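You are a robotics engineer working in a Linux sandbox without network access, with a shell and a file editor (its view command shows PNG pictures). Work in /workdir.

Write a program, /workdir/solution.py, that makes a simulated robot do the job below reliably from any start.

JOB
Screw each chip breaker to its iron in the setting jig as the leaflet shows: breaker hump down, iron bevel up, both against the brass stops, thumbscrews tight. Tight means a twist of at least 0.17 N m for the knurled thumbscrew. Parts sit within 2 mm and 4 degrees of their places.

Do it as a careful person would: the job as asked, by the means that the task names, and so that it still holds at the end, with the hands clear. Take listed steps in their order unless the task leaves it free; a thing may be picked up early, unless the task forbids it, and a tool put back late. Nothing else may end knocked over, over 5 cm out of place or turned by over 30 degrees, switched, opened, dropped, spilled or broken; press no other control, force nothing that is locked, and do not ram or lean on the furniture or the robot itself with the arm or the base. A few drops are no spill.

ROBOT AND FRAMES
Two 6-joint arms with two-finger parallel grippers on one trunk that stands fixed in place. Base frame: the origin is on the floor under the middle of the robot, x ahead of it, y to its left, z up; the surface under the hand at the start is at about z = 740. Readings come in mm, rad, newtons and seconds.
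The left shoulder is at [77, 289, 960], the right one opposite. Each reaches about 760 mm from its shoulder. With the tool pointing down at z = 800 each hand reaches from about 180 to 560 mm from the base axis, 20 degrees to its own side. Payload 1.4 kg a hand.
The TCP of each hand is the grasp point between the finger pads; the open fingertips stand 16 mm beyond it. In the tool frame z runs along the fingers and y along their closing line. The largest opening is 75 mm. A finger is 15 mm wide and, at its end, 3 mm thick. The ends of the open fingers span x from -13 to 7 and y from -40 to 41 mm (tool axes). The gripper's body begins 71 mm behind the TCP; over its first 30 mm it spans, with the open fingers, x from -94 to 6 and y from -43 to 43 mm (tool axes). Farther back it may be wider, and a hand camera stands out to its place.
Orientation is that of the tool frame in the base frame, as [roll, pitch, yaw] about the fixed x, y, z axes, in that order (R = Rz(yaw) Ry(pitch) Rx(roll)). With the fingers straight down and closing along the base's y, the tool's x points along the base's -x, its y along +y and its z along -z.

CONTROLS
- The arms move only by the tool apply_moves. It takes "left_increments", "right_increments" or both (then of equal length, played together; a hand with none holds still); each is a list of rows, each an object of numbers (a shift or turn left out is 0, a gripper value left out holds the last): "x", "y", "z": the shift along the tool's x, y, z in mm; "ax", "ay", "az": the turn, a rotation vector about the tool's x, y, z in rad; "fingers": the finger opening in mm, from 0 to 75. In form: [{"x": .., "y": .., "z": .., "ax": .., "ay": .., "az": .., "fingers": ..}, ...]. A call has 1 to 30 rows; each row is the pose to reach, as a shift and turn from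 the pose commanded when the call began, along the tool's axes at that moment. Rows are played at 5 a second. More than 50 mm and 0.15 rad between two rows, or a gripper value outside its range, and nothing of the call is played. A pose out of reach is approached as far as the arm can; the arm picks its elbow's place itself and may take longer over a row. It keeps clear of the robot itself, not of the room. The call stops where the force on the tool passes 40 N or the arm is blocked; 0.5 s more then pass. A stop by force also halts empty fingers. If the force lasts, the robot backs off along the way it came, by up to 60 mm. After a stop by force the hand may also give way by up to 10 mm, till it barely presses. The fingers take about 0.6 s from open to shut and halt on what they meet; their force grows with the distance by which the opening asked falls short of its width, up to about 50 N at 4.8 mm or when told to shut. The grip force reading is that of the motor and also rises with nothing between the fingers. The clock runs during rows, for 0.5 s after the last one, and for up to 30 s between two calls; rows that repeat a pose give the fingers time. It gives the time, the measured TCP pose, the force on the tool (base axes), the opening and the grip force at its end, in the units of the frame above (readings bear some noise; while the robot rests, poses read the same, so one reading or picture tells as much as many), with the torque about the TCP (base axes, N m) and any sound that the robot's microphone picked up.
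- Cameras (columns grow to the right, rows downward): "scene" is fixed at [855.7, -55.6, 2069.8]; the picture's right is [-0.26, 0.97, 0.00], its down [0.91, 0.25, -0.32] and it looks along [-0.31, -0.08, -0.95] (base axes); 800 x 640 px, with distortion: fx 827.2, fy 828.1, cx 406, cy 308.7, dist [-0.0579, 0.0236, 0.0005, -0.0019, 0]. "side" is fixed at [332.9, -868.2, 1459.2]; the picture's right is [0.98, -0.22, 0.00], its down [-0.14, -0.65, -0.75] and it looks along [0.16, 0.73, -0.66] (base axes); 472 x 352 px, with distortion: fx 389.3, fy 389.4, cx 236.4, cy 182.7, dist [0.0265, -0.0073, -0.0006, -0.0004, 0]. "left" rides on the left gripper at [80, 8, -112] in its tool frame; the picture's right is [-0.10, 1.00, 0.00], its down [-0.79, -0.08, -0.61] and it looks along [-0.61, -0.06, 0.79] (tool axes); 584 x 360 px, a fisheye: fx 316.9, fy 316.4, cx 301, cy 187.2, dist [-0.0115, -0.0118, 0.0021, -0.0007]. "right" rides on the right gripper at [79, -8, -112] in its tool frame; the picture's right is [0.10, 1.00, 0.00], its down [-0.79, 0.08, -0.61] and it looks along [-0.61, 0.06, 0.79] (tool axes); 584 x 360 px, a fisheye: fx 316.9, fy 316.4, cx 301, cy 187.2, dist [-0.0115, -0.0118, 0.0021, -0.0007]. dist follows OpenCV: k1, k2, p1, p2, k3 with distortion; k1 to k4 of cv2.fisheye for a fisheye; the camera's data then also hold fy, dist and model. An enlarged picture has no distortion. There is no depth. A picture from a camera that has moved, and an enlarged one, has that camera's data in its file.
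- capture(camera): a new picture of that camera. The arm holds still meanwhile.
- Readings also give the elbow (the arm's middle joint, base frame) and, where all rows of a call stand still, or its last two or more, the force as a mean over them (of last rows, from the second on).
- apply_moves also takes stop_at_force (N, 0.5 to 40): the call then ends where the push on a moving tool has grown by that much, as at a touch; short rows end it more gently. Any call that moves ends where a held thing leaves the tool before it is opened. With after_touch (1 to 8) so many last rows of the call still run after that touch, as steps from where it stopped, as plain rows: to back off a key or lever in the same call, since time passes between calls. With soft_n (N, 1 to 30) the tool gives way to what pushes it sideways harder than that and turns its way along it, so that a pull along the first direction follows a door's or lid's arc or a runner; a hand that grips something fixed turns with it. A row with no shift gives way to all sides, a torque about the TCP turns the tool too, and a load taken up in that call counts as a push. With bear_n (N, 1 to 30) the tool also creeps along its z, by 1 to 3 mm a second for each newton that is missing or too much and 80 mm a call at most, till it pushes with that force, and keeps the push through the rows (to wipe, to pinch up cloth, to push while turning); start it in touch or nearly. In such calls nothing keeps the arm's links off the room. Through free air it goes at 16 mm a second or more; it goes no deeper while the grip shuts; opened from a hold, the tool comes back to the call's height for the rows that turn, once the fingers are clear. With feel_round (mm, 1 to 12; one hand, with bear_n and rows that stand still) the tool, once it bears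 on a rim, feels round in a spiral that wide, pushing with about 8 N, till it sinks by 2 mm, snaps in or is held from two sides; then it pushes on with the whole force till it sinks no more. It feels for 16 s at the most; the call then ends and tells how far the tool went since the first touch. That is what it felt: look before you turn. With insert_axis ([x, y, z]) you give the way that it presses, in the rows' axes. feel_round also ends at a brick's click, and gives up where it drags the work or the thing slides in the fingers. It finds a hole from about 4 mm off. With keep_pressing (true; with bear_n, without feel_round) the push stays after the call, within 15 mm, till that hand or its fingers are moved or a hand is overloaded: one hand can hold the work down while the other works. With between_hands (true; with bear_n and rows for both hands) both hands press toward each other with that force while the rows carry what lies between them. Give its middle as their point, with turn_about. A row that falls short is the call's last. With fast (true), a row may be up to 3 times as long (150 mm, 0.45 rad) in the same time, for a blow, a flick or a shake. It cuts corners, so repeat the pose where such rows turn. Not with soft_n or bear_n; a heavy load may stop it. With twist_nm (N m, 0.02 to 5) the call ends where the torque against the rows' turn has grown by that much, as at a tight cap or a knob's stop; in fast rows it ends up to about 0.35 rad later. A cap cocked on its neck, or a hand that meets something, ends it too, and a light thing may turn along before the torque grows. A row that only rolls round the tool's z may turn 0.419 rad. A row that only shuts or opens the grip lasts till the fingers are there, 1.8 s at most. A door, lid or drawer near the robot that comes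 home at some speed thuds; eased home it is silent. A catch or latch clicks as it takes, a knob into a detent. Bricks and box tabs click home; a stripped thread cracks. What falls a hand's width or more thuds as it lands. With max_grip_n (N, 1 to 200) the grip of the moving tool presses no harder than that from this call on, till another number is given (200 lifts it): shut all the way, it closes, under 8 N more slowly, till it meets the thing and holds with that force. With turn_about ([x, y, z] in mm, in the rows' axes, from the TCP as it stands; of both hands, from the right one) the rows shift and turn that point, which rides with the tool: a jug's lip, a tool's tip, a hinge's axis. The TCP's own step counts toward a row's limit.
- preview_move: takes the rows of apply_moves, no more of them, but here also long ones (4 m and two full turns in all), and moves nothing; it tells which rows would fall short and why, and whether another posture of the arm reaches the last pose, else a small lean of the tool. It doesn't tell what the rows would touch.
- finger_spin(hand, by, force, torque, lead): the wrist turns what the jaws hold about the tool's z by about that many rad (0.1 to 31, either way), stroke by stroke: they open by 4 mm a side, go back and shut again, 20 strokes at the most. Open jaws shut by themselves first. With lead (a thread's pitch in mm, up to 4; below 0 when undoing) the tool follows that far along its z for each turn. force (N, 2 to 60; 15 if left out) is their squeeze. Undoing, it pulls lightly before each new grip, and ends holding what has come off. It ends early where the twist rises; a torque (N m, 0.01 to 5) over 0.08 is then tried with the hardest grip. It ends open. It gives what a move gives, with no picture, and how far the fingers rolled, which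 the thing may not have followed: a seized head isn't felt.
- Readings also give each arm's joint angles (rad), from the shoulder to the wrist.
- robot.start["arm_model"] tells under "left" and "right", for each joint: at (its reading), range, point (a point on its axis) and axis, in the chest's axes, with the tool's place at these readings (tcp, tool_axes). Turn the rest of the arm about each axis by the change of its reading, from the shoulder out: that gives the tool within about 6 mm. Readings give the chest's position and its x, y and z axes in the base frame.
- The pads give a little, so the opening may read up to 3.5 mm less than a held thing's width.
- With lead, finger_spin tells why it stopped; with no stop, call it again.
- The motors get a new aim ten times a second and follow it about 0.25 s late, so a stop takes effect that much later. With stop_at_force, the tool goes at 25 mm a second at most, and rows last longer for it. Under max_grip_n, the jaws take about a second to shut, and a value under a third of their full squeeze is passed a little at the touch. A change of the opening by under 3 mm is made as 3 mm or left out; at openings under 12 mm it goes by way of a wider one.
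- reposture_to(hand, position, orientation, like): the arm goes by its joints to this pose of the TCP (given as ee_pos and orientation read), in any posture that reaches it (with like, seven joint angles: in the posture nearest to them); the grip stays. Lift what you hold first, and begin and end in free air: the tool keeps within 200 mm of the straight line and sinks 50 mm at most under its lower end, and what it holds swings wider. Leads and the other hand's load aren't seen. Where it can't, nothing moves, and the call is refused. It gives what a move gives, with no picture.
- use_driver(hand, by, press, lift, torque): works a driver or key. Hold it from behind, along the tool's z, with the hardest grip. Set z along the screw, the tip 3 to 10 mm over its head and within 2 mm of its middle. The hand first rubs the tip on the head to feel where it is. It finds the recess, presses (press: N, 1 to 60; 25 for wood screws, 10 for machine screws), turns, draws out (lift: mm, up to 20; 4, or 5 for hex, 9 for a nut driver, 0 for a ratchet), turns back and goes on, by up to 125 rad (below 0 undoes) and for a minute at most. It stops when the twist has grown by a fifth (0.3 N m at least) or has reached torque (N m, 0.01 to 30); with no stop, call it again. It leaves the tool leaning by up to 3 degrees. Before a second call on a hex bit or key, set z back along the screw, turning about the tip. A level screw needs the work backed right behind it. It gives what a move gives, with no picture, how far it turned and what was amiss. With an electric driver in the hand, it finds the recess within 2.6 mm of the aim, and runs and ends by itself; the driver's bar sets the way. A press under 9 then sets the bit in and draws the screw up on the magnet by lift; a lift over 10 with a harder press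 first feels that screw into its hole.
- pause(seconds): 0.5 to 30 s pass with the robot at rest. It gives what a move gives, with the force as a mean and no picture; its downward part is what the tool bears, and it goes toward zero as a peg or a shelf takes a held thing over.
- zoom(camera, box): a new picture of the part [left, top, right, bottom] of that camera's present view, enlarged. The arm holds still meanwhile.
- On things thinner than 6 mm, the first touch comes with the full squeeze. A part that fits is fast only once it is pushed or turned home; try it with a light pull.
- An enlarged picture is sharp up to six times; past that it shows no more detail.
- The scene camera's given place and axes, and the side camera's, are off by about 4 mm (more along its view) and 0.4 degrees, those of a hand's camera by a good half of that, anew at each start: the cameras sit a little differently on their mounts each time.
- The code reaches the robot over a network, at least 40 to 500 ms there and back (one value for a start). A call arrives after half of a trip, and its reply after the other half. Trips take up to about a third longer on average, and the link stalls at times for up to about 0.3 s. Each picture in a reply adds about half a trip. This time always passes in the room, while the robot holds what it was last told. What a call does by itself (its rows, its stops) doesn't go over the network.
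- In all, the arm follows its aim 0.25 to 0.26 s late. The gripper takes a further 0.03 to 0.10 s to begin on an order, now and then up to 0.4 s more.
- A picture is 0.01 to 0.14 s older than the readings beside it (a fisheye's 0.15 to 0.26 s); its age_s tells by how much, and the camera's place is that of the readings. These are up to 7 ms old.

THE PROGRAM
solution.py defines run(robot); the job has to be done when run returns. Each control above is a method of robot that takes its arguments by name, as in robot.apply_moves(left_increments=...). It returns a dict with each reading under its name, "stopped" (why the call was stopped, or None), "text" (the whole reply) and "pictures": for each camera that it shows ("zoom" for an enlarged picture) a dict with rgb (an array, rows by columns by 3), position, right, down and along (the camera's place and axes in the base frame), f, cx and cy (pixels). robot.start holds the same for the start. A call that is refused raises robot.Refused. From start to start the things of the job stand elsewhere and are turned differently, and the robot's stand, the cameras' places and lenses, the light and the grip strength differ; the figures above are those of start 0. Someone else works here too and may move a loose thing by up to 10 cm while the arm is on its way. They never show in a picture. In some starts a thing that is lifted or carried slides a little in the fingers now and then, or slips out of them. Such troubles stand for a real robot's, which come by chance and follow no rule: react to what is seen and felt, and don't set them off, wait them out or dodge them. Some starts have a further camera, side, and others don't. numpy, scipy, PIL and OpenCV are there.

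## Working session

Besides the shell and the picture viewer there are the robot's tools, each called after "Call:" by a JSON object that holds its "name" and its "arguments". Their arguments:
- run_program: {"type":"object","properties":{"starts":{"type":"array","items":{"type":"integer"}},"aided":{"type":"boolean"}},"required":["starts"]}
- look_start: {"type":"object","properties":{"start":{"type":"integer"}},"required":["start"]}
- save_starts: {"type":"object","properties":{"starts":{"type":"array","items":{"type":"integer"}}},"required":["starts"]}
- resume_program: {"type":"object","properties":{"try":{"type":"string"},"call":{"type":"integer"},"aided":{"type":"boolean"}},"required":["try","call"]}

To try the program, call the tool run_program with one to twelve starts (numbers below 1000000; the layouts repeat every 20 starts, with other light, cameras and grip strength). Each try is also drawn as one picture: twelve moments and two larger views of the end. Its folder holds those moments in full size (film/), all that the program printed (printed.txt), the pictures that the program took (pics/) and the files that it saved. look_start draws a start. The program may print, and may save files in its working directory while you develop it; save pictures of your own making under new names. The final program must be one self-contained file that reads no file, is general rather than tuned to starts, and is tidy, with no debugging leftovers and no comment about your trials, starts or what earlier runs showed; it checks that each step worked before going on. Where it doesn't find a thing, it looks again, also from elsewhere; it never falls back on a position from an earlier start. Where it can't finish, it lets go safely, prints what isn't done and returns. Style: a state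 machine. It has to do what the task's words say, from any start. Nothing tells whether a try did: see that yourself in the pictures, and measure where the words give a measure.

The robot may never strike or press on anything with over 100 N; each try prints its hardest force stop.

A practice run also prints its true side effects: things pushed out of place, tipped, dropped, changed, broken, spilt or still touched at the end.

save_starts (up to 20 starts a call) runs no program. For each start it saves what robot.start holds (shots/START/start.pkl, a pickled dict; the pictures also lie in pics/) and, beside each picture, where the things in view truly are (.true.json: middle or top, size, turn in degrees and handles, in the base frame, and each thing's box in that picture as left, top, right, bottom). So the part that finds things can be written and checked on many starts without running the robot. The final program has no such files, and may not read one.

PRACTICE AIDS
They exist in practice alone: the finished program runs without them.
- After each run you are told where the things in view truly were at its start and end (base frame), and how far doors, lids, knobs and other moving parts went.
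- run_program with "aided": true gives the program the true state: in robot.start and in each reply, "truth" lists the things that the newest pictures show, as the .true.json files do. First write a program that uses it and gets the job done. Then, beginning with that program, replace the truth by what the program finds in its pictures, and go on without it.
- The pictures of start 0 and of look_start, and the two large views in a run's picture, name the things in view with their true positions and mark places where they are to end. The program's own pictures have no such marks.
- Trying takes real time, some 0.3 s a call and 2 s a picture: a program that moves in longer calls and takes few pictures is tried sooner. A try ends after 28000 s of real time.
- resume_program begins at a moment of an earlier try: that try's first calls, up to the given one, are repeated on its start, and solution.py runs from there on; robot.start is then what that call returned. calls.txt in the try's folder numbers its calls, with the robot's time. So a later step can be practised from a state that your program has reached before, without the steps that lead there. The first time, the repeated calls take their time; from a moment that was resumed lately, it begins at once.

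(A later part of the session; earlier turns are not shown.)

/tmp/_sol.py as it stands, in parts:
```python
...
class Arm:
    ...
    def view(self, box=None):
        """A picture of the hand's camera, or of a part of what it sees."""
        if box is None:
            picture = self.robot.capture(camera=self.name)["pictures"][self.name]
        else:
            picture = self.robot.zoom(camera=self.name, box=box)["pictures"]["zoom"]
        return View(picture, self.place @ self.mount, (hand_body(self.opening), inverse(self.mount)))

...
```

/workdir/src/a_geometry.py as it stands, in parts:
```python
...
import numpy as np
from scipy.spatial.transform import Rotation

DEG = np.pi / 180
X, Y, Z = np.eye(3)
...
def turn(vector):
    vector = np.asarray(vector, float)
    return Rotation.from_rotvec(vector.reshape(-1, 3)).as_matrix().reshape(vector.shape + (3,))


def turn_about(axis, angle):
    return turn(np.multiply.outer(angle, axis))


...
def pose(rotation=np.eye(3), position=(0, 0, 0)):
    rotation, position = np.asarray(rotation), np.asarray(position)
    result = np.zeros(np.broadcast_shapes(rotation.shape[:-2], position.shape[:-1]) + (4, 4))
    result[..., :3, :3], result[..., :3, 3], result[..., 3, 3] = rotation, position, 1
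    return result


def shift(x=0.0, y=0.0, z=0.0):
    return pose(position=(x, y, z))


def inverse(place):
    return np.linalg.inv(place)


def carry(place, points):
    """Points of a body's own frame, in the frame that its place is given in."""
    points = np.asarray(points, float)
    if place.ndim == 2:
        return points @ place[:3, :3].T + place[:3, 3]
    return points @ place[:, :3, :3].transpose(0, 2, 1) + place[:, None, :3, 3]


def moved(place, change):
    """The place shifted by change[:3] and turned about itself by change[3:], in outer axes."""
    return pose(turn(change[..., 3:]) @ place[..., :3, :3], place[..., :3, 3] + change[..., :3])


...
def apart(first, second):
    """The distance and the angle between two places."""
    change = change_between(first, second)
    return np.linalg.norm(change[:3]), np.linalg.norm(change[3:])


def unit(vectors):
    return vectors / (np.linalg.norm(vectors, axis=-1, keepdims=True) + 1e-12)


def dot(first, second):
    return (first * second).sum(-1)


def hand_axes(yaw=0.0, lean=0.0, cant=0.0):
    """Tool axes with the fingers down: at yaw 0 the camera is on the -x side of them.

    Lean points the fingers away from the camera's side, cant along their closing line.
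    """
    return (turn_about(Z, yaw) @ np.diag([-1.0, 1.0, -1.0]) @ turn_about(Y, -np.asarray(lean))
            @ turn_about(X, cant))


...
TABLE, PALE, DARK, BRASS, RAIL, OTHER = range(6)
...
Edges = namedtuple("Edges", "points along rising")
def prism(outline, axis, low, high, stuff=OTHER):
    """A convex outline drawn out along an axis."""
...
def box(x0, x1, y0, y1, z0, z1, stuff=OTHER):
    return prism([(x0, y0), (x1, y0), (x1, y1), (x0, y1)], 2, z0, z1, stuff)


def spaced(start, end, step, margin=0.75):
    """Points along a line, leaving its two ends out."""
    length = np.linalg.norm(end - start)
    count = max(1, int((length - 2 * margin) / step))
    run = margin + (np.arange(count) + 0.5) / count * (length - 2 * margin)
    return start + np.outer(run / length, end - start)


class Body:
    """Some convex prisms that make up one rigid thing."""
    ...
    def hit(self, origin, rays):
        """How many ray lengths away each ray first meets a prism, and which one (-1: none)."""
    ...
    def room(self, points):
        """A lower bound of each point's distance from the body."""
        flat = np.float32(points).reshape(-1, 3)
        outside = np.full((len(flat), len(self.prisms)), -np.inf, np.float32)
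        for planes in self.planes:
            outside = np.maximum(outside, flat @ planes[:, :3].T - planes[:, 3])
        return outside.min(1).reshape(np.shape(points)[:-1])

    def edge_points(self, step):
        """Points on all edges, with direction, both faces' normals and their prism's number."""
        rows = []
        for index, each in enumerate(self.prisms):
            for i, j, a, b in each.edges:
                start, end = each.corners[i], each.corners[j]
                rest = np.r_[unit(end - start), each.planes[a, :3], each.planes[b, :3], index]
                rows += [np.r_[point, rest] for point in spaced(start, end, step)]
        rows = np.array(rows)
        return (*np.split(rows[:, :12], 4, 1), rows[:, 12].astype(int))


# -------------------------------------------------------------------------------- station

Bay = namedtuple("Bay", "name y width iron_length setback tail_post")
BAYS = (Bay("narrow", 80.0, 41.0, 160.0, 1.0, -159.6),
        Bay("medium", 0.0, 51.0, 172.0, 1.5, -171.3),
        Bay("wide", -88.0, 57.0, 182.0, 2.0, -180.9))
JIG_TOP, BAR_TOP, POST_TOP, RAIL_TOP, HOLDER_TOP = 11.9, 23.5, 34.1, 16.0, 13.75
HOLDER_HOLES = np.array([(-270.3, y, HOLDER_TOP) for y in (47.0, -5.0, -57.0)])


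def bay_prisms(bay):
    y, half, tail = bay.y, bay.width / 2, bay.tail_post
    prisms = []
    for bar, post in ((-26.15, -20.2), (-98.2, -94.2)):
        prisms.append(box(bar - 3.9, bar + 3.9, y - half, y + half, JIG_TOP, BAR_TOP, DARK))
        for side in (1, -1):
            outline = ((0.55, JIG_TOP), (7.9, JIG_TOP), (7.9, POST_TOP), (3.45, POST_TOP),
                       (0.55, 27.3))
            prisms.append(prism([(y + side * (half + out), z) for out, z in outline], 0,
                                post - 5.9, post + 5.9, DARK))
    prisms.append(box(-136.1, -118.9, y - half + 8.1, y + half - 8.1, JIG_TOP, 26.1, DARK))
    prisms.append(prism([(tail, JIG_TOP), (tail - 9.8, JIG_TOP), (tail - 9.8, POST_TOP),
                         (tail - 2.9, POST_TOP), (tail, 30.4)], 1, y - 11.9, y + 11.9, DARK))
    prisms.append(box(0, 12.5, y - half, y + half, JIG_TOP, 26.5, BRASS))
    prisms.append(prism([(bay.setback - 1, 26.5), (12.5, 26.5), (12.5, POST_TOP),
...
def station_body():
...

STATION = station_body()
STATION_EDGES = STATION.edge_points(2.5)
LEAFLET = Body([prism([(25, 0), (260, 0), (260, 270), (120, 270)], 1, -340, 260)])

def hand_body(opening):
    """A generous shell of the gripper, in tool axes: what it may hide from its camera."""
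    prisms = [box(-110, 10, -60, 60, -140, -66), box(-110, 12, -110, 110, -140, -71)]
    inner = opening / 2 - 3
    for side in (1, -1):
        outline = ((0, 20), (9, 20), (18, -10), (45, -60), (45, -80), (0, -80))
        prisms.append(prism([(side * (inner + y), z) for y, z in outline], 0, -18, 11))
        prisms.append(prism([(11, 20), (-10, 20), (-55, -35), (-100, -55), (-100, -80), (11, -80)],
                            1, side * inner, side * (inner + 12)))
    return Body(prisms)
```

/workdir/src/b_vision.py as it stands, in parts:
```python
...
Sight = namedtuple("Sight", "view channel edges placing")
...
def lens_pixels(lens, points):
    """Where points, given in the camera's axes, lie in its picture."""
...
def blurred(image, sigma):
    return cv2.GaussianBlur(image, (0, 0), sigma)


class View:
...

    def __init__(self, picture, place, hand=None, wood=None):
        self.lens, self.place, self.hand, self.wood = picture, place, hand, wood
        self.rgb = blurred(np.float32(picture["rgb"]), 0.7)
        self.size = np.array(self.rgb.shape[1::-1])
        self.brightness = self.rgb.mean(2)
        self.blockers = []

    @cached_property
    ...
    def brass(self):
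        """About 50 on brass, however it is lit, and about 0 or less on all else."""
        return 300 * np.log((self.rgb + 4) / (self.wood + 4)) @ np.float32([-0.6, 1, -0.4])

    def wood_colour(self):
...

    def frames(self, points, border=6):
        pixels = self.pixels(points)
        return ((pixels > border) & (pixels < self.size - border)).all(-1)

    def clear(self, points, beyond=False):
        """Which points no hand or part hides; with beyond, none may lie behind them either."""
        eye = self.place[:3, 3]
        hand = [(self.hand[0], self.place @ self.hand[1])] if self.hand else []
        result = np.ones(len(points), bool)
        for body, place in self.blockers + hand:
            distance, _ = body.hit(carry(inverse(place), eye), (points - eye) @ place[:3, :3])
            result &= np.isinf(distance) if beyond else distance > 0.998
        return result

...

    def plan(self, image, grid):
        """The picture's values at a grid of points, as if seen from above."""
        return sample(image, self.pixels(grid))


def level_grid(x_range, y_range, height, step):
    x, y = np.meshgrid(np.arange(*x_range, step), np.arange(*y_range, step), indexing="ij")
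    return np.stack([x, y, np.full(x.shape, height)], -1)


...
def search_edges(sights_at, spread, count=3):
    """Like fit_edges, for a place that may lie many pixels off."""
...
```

View /workdir/v/s.png

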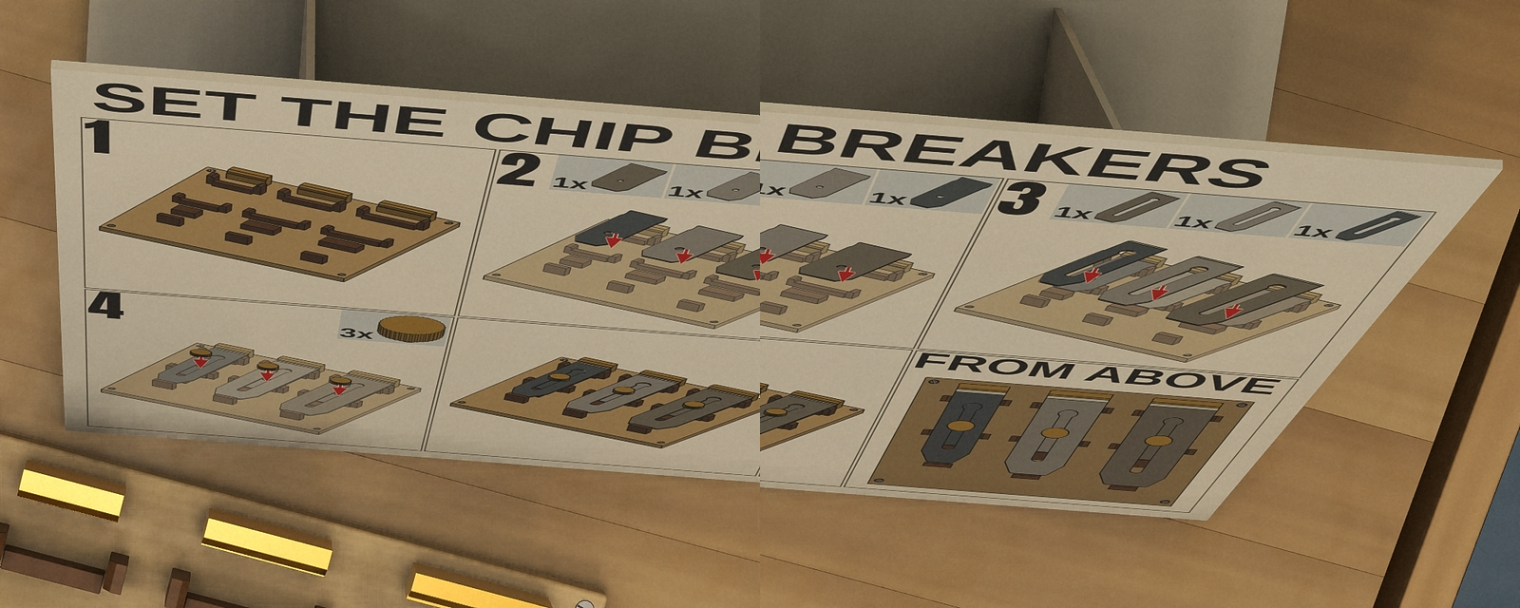

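```bash
cd /workdir; mkdir -p old; cp -r src old/src1; python3 - <<'E'
import re
p='src/a_geometry.py'; s=open(p).read()
s=s.replace("from scipy.spatial.transform import Rotation","from scipy.spatial import ConvexHull\nfrom scipy.spatial.transform import Rotation")
s=s.replace('''def hand_axes(yaw=0.0, lean=0.0, cant=0.0):
    """Tool axes with the fingers down: at yaw 0 the camera is on the -x side of them.

    Lean points the fingers away from the camera's side, cant along their closing line.
    """
    return (turn_about(Z, yaw) @ np.diag([-1.0, 1.0, -1.0]) @ turn_about(Y, -np.asarray(lean))
            @ turn_about(X, cant))
''','''def spread_of(across, up, tilt, spin):
    """The covariance of a place that is known to within so many mm and degrees."""
    return np.diag([across, across, up, tilt * DEG, tilt * DEG, spin * DEG]) ** 2


def grid_of(*values):
    """Every combination of some lists of values, as one flat array for each list."""
    return [each.ravel() for each in np.meshgrid(*values, indexing="ij")]


def hand_axes(yaw=0.0, lean=0.0):
    """Tool axes with the fingers down: at yaw 0 the camera is on the -x side of them.

    Lean points the fingers away from the camera's side.
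    """
    return turn_about(Z, yaw) @ np.diag([-1.0, 1.0, -1.0]) @ turn_about(Y, -np.asarray(lean))
''')
s=s.replace('''def shift(x=0.0, y=0.0, z=0.0):
    return pose(position=(x, y, z))
''','''def shift(x=0.0, y=0.0, z=0.0):
    return pose(position=np.stack(np.broadcast_arrays(x, y, z), -1))
''')
s=s.replace('''    return (*np.split(rows[:, :12], 4, 1), rows[:, 12].astype(int))
''','''    return (*np.split(rows[:, :12], 4, 1), rows[:, 12].astype(int))


class Relief:
    """The heights of all that stands on the table, a millimetre apart."""

    CORNER, SIZE = np.array([-420, -500]), (520, 1000)

    def __init__(self, heights):
        self.heights, self.widened = heights, {0: heights}

    def cells(self, points):
        cells = np.int32(points[..., :2] - self.CORNER + 0.5)
        return cells[..., 0].clip(0, self.SIZE[0] - 1), cells[..., 1].clip(0, self.SIZE[1] - 1)

    def at(self, points, reach=0):
        """The greatest height within reach of each point; with a reach below 0, the least."""
        if reach not in self.widened:
            disc = cv2.getStructuringElement(cv2.MORPH_ELLIPSE, (2 * abs(reach) + 1,) * 2)
            self.widened[reach] = (cv2.dilate if reach > 0 else cv2.erode)(self.heights, disc)
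        return self.widened[reach][self.cells(points)]

    def with_points(self, points):
        heights = self.heights.copy()
        np.maximum.at(heights, self.cells(points), points[:, 2])
        return Relief(heights)
''')
s=s.replace('''STATION = station_body()
''','''def station_relief():
    heights = np.zeros(Relief.SIZE, np.float32)
    heights[:, NEIGHBOURS_Y - Relief.CORNER[1]:] = NEIGHBOURS_TOP
    for each in sorted(STATION.prisms, key=lambda each: each.corners[:, 2].max()):
        outline = np.int32(np.round(each.corners[:, :2] - Relief.CORNER))[:, ::-1].copy()
        cv2.fillConvexPoly(heights, cv2.convexHull(outline), each.corners[:, 2].max())
    for row, column in np.round(HOLDER_HOLES[:, :2] - Relief.CORNER).astype(int).tolist():
        cv2.circle(heights, (column, row), 4, HOLDER_HOLES[0, 2], -1)
    return Relief(heights)


STATION = station_body()
STATION_RELIEF = station_relief()
''')
s=s.replace('''HOLDER_HOLES = np.array([(-270.3, y, HOLDER_TOP) for y in (47.0, -5.0, -57.0)])
''','''HOLDER_HOLES = np.array([(-270.3, y, 7.4) for y in (47.0, -5.0, -57.0)])
TABLE_EDGE_X, NEIGHBOURS_Y, NEIGHBOURS_TOP = -348, 410, 140
''')
s=s.replace('''

def hand_body(opening):''','''

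# ----------------------------------------------------------------------------------- hand

FINGERTIP = 16.0
FINGER_OUTLINE = np.array([(7, 22, -58), (7, 16, -40), (7, 8, -20), (7, 4.5, 0), (7, 3, 16),
                           (-5, 3, 16), (-20, 4.5, 0), (-38, 8, -20), (-60, 16, -42),
                           (-103, 22, -57)])
HAND_CORNERS = np.array([*product((6, -48, -100), (-55, 0, 55), (-60, -90)),
                         *product((78, 104), (-20, 20), (-112, -138)),
                         *product((-90, 0), (-45, 45), (-150, -200)), (30, 0, -120), (55, 0, -120)])
DECK = Body([box(-400, 172, -430, 430, 0, 862)])


def hand_points(narrow, wide):
    """Points on the gripper and its camera, in tool axes, for all openings between two."""
    outline = np.concatenate([np.linspace(a, b, 4, endpoint=False)
                              for a, b in zip(FINGER_OUTLINE[:-1], FINGER_OUTLINE[1:])])
    layers = [outline * (1, 0, 1) + narrow / 2 * Y, outline + wide / 2 * Y]
    finger = np.concatenate(layers + [sum(layers) / 2])
    return np.concatenate([finger, finger * (1, -1, 1), HAND_CORNERS])


def hand_body(opening):''')
s=s.replace('''    return (*np.split(rows[:, :12], 4, 1), rows[:, 12].astype(int))
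''','''    return (*np.split(rows[:, :12], 4, 1), rows[:, 12].astype(int))
''')
open(p,'w').write(s)

p='src/b_vision.py'; s=open(p).read()
s=s.replace('''    def __init__(self, picture, place, hand=None, wood=None):
        self.lens, self.place, self.hand, self.wood = picture, place, hand, wood
''','''    def __init__(self, picture, place, hand=None, things=(), wood=None):
        self.lens, self.place, self.hand, self.things, self.wood = picture, place, hand, things, wood
''').replace("        self.blockers = []\n","")
s=s.replace('''        return 300 * np.log((self.rgb + 4) / (self.wood + 4)) @ np.float32([-0.6, 1, -0.4])
''','''        red, green, blue = np.moveaxis(np.log((self.rgb + 4) / (self.wood + 4)), -1, 0)
        red = np.where(self.rgb[..., 0] > 245, np.maximum(red, green), red)
        return 300 * (green - 0.6 * red - 0.4 * blue)
''')
s=s.replace('''    def frames(self, points''','''    def ray(self, pixel):
        point = Z.copy()
        for _ in range(25):
            point[:2] += (pixel - lens_pixels(self.lens, point)) / self.lens["f"]
        return unit(self.place[:3, :3] @ point)

    def box_round(self, point, radius):
        """The part of the picture to enlarge for what lies within a radius of a point."""
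        half = radius * self.lens["f"] / np.linalg.norm(point - self.place[:3, 3])
        half = np.clip(half * self.size / self.size[1], self.size / 12, self.size / 2.2)
        middle = np.clip(self.pixels(point), half, self.size - half)
        return [int(each) for each in (*(middle - half), *(middle + half))]

    def frames(self, points''')
a=s.index("    def clear(self"); b=s.index("    def plan(self")
s=s[:a]+'''    def clear(self, points, but=None, beyond=False):
        """Which points no hand or part hides; with beyond, none may lie behind them either."""
        eye = self.place[:3, 3]
        bodies = [(thing.body, thing.place) for thing in self.things
                  if thing is not but and thing.place is not None]
        bodies += [(self.hand[0], self.place @ self.hand[1])] if self.hand else []
        result = np.ones(len(points), bool)
        for body, place in bodies:
            distance, _ = body.hit(carry(inverse(place), eye), (points - eye) @ place[:3, :3])
            result &= np.isinf(distance) if beyond else distance > 0.998
        return result

    def shows(self, points, but=None):
        eye = self.place[:3, 3]
        return (self.frames(points) & self.clear(points, but)
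                & (STATION.hit(eye, points - eye)[0] > 0.998))

'''+s[b:]
open(p,'w').write(s)
E
grep -n "class Relief" src/a_geometry.py
cat > src/c_things.py <<'E'

# ---------------------------------------------------------------------- plates and screws

Sighting = namedtuple("Sighting", "place rating")
LOOSE = spread_of(1.5, 1.5, 1.5, 1.5)


def joined(parts):
    return Edges(*(np.concatenate(each) for each in zip(*parts)))


def chosen(edges, keep):
    return Edges(*(each[keep] for each in edges))


def rim(corners, step=2.0):
    """Edge points along a level line of corners that has its thing on the left."""
    parts = []
    for start, end in zip(corners[:-1], corners[1:]):
        points = spaced(np.array(start, float), np.array(end, float), step, 1.0)
        along = np.tile(unit(np.subtract(end, start)), (len(points), 1))
        parts.append(Edges(points, along, np.cross(Z, along)))
    return joined(parts)


def arc(middle, radius, first=0.0, last=2 * np.pi, step=1.5):
    """Edge points on a level circle, rising outward."""
    angles = np.linspace(first, last, int((last - first) * radius / step) + 2)[1:-1]
    outward = np.stack([np.cos(angles), np.sin(angles), 0 * angles], -1)
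    return Edges(middle + radius * outward, np.cross(Z, outward), outward)


def gripping(yaw, lean, depth):
    """The hand with the middle of its fingertips so far past the origin."""
    return pose(hand_axes(yaw, lean)) @ shift(x=-1.0, z=depth - FINGERTIP)


class Thing:
    """A loose part of the job. Its place is None while it isn't known.

    Its holds are places of the hand in its own frame, a row for each way to hold it.
    """

    place, seated = None, False

    def visible(self, view, place, edges):
        points, rising = carry(place, edges.points), edges.rising @ place[:3, :3].T
        points = points + 0.4 * unit(view.place[:3, 3] - points)
        return chosen(edges, view.shows(points, self) & view.clear(points - 1.5 * rising, self))

    def measure(self, view, start, spread):
        """The thing's place by its edges, where the start is known to within a spread."""
        def sights_at(change):
            return [Sight(view, channel, self.visible(view, moved(start, change), edges),
                          lambda each: inverse(view.place) @ moved(start, each))
                    for channel, edges in self.outlines(view, moved(start, change))]

        fit = search_edges(sights_at, spread + LOOSE)
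        ray = np.r_[start[:3, 3] - view.place[:3, 3], 0, 0, 0] * self.SIZE_DOUBT
        noise = (np.linalg.inv(fit.information / 9 + np.linalg.inv(100 * LOOSE))
                 + np.outer(ray, ray) + spread_of(0.3, 0.3, 0.3, 0.3))
        weights = np.linalg.solve(spread + noise, fit.change)
        change = spread @ weights if fit.change @ weights < 25 else fit.change
        return Sighting(moved(start, change), fit.share * min(1, fit.matched / 30))


class Plate(Thing):
    """A breaker or an iron. Its frame lies in the middle of its top face, x toward its edge."""

    THICKNESS, HOLE_BACK, SIZE_DOUBT, GRIP_FORCE = 3.0, 75.0, 0.005, 200

    def __init__(self, bay, is_iron):
        self.bay, self.is_iron, self.width, self.opening = bay, is_iron, bay.width, bay.width + 14
        self.name = f"{bay.name} {'iron' if is_iron else 'chip breaker'}"
        self.front, half = (bay.iron_length if is_iron else 118.0) / 2, bay.width / 2
        front, (taper, inset) = self.front, (24, 10) if is_iron else (16, 8)
        side = [(-front, half - inset), (taper - front, half), (front, half)]
        self.body = Body([prism(side + [(x, -y) for x, y in side[::-1]], 2, -self.THICKNESS, 0)])
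        self.corners = self.body.prisms[0].corners
        self.seat = shift(bay.setback * is_iron - front - 0.4, bay.y,
                          BAR_TOP + self.THICKNESS * (1 + is_iron))

        flat = side[:2] + [(front - (6 if is_iron else 20), half)]
        rims = [rim([(x, y, 0) for x, y in flat[::-1]] + [(x, -y, 0) for x, y in flat])]
        if is_iron:
            back, mouth, gap = 36.25 - front, front - 34.0, 5.25
            rims += [arc((back, 0, 0), gap, np.pi / 2, 3 * np.pi / 2),
                     arc((mouth, 0, 0), 8.0, -2.3, 2.3),
                     rim([(back, gap, 0), (mouth - 6, gap, 0)]),
                     rim([(mouth - 6, -gap, 0), (back, -gap, 0)])]
        else:
            back, mouth, gap = front - self.HOLE_BACK, front - self.HOLE_BACK, 4.0
            rims.append(arc((back, 0, 0), gap))
        ends = ((front, -self.THICKNESS), (front - 6, 0)) if is_iron else ((front, 0),)
        self.rims = [joined(rims + [rim([(x, -half, z), (x, half, z)])]) for x, z in ends]

        def face(step):
            points = level_grid((-front, front), (-half, half), 0.0, step).reshape(-1, 3)
            x, y, _ = points.T
            return points[(self.body.room(points) < 0.1) & (np.hypot(x - x.clip(back, mouth), y) > gap)]

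        self.skin, self.dots = face(0.7), face(2.9)

        along, yaw, lean, depth = grid_of(
            np.arange(-36, 37, 4), (0, np.pi), np.array([-20, -10, 0, 10, 20, 28, 35, 42]) * DEG,
            (8.0, 5.5, 2.7))
        keep = (abs(along) < front - 24) & ((depth > 3) | (abs(lean) < 0.2))
        depth = np.where(depth > 3, depth, depth - 6 * abs(np.sin(lean)))
        self.holds = (shift(along, 0, -depth) @ gripping(yaw, lean, 0))[keep, None]
        self.hold_costs = ((along / 30) ** 2 + 2 * (lean - 12 * DEG) ** 2
                           + np.interp(depth, (2.7, 5.5, 8), (3, 0.5, 0)))[keep]

    def outlines(self, view, place):
        eye = carry(inverse(place), view.place[:3, 3])
        bevel_hidden = self.is_iron and eye[2] < (self.front - 6 - eye[0]) / 2
        return [(view.steel, self.rims[int(bevel_hidden)])]

    def resting(self, place, ground):
        """Where the plate comes to lie when it is let down at a place."""
        level = pose(turn_about(Z, np.arctan2(place[1, 0], place[0, 0])), place[:3, 3] * (1, 1, 0))
        hump = np.maximum(3 - abs(self.dots[:, 0] - self.front + 10) / 3, 0) * (not self.is_iron)
        under = self.dots + np.outer(ground.at(carry(level, self.dots), -2) + hump, Z)
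        planes = ConvexHull(np.r_[under, [-100 * Z]]).equations
        planes = planes[planes[:, 2] > 0.3]
        plane = planes[np.argmin(-planes[:, 3] / planes[:, 2])]
        return level @ pose(turn(np.cross(Z, plane[:3])), (self.THICKNESS - plane[3] / plane[2]) * Z)

    def guesses(self, view, ground):
        """Places where the view shows steel of about the plate's shape."""
        step, height, middle = 2.0, 19.0, int(self.front / 2) + 7
        grid = level_grid((-450, 120), (-500, 500), height, step)
        points = grid.reshape(-1, 3)
        seen = view.frames(points) & (points[:, 0] > TABLE_EDGE_X) & (points[:, 0] < 60)
        seen[seen] = view.clear(points[seen], self)
        steel = np.float32(np.clip(view.plan(view.steel, grid) / 15, -1, 1) * seen.reshape(len(grid), -1))
        inside = np.zeros((2 * middle + 1,) * 2, np.float32)
        inside[tuple(np.int32(np.round(self.skin[:, :2] / step + middle)).T)] = 1
        around = cv2.dilate(inside, np.ones((5, 5))) - inside
        pattern, found = inside / inside.sum() - around / around.sum(), []
        for degrees in range(0, 360, 3):
            turned = cv2.warpAffine(pattern, cv2.getRotationMatrix2D((middle, middle), degrees, 1),
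                                    pattern.shape)
            _, score, _, (column, row) = cv2.minMaxLoc(cv2.matchTemplate(steel, turned, cv2.TM_CCORR))
            found.append((score, pose(turn_about(Z, degrees * DEG), grid[row + middle, column + middle])))
        places, eye = [], view.place[:3, 3]
        for score, place in sorted(found, key=lambda each: -each[0]):
            if score > 0.8 and all(np.dot(apart(place, other), (1, 60)) > 25 for other in places):
                places.append(place)
        for place in places[:3]:
            ray = place[:3, 3] - eye
            rise = self.resting(place, ground)[2, 3] - height
            yield self.resting(pose(position=ray * rise / ray[2]) @ place, ground)

    def sighting(self, view, ground, near=None):
        """The best match of the lying plate in a view: near a place, or else anywhere."""
        guesses = self.guesses(view, ground) if near is None else [self.resting(near, ground)]
        best = Sighting(None, 0.0)
        for guess in guesses:
            place, rating = self.measure(view, guess, spread_of(3, 0.3, 0.3, 2))
            rating -= max(0, abs(place[2, 3] - self.resting(place, ground)[2, 3]) - 4) / 15
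            best = max(best, Sighting(place, rating), key=lambda each: each.rating)
        return best

    def lies_firmly(self, places, ground):
        """Lets level places down on the station; tells which are then borne all round."""
        points = carry(places, self.dots)
        tops = ground.at(points, 4).max(1)
        borne = abs(STATION_RELIEF.at(points) - tops[:, None]) < 0.3
        quarters = [(borne & (self.dots[:, :2] * signs > 7).all(1)).any(1)
                    for signs in product((1, -1), (1, -1))]
        places[:, 2, 3] = tops + self.THICKNESS
        return np.all(quarters, 0) & (points[..., 0].min(1) > TABLE_EDGE_X - 30)

    def rests(self, ground):
        """Raised places where the plate may be laid down for a new hold."""
        found = []
        for yaw in np.arange(8) * np.pi / 4:
            x, y = grid_of(np.arange(-270, -20, 15), np.arange(-280, 270, 15))
            places = shift(x, y) @ pose(turn_about(Z, yaw))
            for place in places[self.lies_firmly(places, ground) & (places[:, 2, 3] > JIG_TOP + 4)]:
                if place[2, 3] < 40 and all(np.dot(apart(place, other), (1, 60)) > 40 for other in found):
                    found.append(place)
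        return found


class Screw(Thing):
    """A thumbscrew. Its frame lies in the middle of its head, z pointing away from the shank."""

    RADIUS, HALF_HEAD, SHANK_RADIUS, TIP, SIZE_DOUBT, GRIP_FORCE = 11.2, 5.0, 3.9, 12.3, 0.02, 30
    PITCH, TURNS, TIGHT_HEIGHT = 1.0, 3.0, 35.0
    TILTS = np.array([0, 45, 90, 180]) * DEG
    name, width, opening, bay, tight = "thumbscrew", 2 * RADIUS, 36.0, None, False

    def __init__(self):
        def rings(radius, heights):
            return np.concatenate([arc(z * Z, radius, step=0.7).points for z in heights])

        ends = (self.HALF_HEAD, -self.HALF_HEAD)
        self.body = Body([prism(arc(0 * Z, self.RADIUS + 0.6, step=6).points[:, :2], 2, *ends[::-1]),
                          box(-4, 4, -4, 4, -self.TIP, -self.HALF_HEAD)])
        self.hulls = (rings(self.RADIUS, ends)[::4], rings(self.SHANK_RADIUS, (ends[1], -self.TIP))[::3])
        self.corners = np.concatenate(self.hulls)
        self.skin = np.concatenate([rings(self.RADIUS, np.arange(-5, 5, 0.7)),
                                    rings(self.SHANK_RADIUS, np.arange(-self.TIP, -5, 0.7))]
                                   + [rings(radius, ends) for radius in np.arange(0.5, 11, 0.7)])
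        lean, depth = grid_of(np.arange(-135, 180, 7.5) * DEG, (5.0, 3.0, 1.5))
        self.holds = gripping(np.arange(36) * 10 * DEG, lean[:, None], depth[:, None])
        self.hold_costs = np.interp(depth, (1.5, 3, 5), (1, 0.3, 0))

    def outlines(self, view, place):
        """The screw's outline against what lies behind, and the rim between side and face."""
        eye = carry(inverse(place), view.place[:3, 3])
        outline, creases = [], []
        for radius, ends in ((self.RADIUS, (self.HALF_HEAD, -self.HALF_HEAD)),
                             (self.SHANK_RADIUS, (-self.HALF_HEAD, -self.TIP))):
            parts = []
            for z, facing in zip(ends, (1, -1)):
                circle = arc((0, 0, z), radius, step=1.0)
                side_seen = dot(eye - circle.points, circle.rising) > 0
                face_seen = (eye[2] - z) * facing > 0
                inward = -circle.rising - facing * Z
                if radius == self.RADIUS or facing < 0:
                    parts.append(chosen(circle._replace(rising=inward), side_seen != face_seen))
                if radius == self.RADIUS and face_seen:
                    creases.append(chosen(circle, side_seen))
            if np.hypot(*eye[:2]) > 2 * radius:
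                for angle in np.array([1, -1]) * np.arccos(radius / np.hypot(*eye[:2])):
                    outward = turn_about(Z, angle) @ unit(eye * (1, 1, 0))
                    points = spaced(*(radius * outward + z * Z for z in ends), 1.0)
                    parts.append(Edges(points, Z + 0 * points, 0 * points - outward))
            edges = joined(parts)
            if radius != self.RADIUS:
                edges = chosen(edges, self.body.hit(eye, edges.points - edges.rising - eye)[1] != 0)
            outline.append(edges)
        return [(view.brass, joined(outline))] + [(view.rgb, each) for each in creases]

    def attitudes(self, count):
        """The ways a screw lies: on its shank, its head's face, its rim, or rim and shank."""
        azimuth, tilt = grid_of(np.arange(count) * 2 * np.pi / count, self.TILTS[1:3])
        return np.r_[turn_about(Y, self.TILTS[::3]), turn_about(Z, azimuth) @ turn_about(Y, tilt)]

    def resting_heights(self, places, ground):
        points = carry(places, self.corners)
        return places[..., 2, 3] + (ground.at(points, -3) - points[..., 2]).max(-1)

    def likeness(self, view, place, patch, centred=False):
        """The overlap of the screw's shape with a patch of brass, as a share of both."""
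        rows, columns = np.nonzero(patch)
        corner, size = (columns.min() - 20, rows.min() - 20), (np.ptp(rows) + 40, np.ptp(columns) + 40)
        shape = np.zeros(size, np.uint8)
        for hull in self.hulls:
            points = carry(place, hull)
            points = points[view.shows(points + Z, self)]
            if len(points) > 2:
                pixels = np.int32(16 * (view.pixels(points) - corner))
                cv2.fillConvexPoly(shape, cv2.convexHull(pixels), 1, shift=4)
        cells = np.stack([rows - corner[1], columns - corner[0]], -1)
        if centred and shape.any():
            cells += np.int32(np.round(np.argwhere(shape).mean(0) - cells.mean(0)))
        both = shape[tuple(cells.clip(0, np.subtract(size, 1)).T)].sum()
        return both / (shape.sum() + len(cells) - both)

    def patches(self, view, ground):
        """The patches of brass of about a screw's size, each with the spot it would lie at."""
        mask = cv2.morphologyEx(np.uint8(blurred(view.brass, 1.0) > 24), cv2.MORPH_OPEN, np.ones((3, 3)))
        count, labels, stats, middles = cv2.connectedComponentsWithStats(mask)
        eye = view.place[:3, 3]
        for label in range(1, count):
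            ray = view.ray(middles[label])
            line = eye + np.outer((np.arange(55.0, 3, -1) - eye[2]) / min(ray[2], -0.1), ray)
            spot = line[np.argmax(line[:, 2] <= ground.at(line, -3) + 10)]
            area = stats[label, cv2.CC_STAT_AREA] * (np.linalg.norm(spot - eye) / view.lens["f"]) ** 2
            if (120 < area < 1200 and TABLE_EDGE_X < spot[0] < 60 and abs(spot[1]) < NEIGHBOURS_Y
                    and STATION.stuff[STATION.hit(eye, ray[None])[1][0]] != BRASS):
                yield labels == label, line, spot

    def sighting(self, view, ground, near=None):
        """The best match of the lying screw in a view: near a place, or else anywhere."""
        best = Sighting(None, 0.0)
        others = [each.place[:3, 3] for each in view.things
                  if isinstance(each, Screw) and each is not self and each.place is not None]
        for patch, line, spot in self.patches(view, ground):
            if (any(np.linalg.norm(line - other, axis=1).min() < 12 for other in others)
                    or near is not None and np.linalg.norm(line - near[:3, 3], axis=1).min() > 12):
                continue
            guesses = []
            for attitude in self.attitudes(16):
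                places = pose(attitude, line)
                guesses.append(places[np.argmax(line[:, 2] <= self.resting_heights(places, ground) + 0.5)])
            guesses.sort(key=lambda guess: -self.likeness(view, guess, patch, centred=True))
            for guess in guesses[:4] + ([] if near is None else [near]):
                tilt = 1 if abs(guess[2, 2]) > 0.99 else 3
                place, share = self.measure(view, guess, spread_of(2, 0.7, tilt, 8))
                rating = (share + 3 * self.likeness(view, place, patch)) / 4
                best = max(best, Sighting(place, rating), key=lambda each: each.rating)
        return best

    def rests(self, ground):
        """Free places where the screw may be set down for a new hold."""
        spots = level_grid((-315, -235), (-180, 181), 0.0, 15.0).reshape(-1, 3)
        spots = spots[ground.at(spots, 28) < 1]
        found = [pose(position=hole + self.TIP * Z) for hole in HOLDER_HOLES
                 if ground.at(hole, 25) < HOLDER_TOP + 1]
        for spot in spots[np.linspace(0, len(spots) - 1, min(4, len(spots))).astype(int)]:
            places = pose(np.delete(self.attitudes(4), 1, 0), spot)
            places[:, 2, 3] = self.resting_heights(places, ground)
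            found += list(places)
        return found
E
```

```text
187:class Relief:
```

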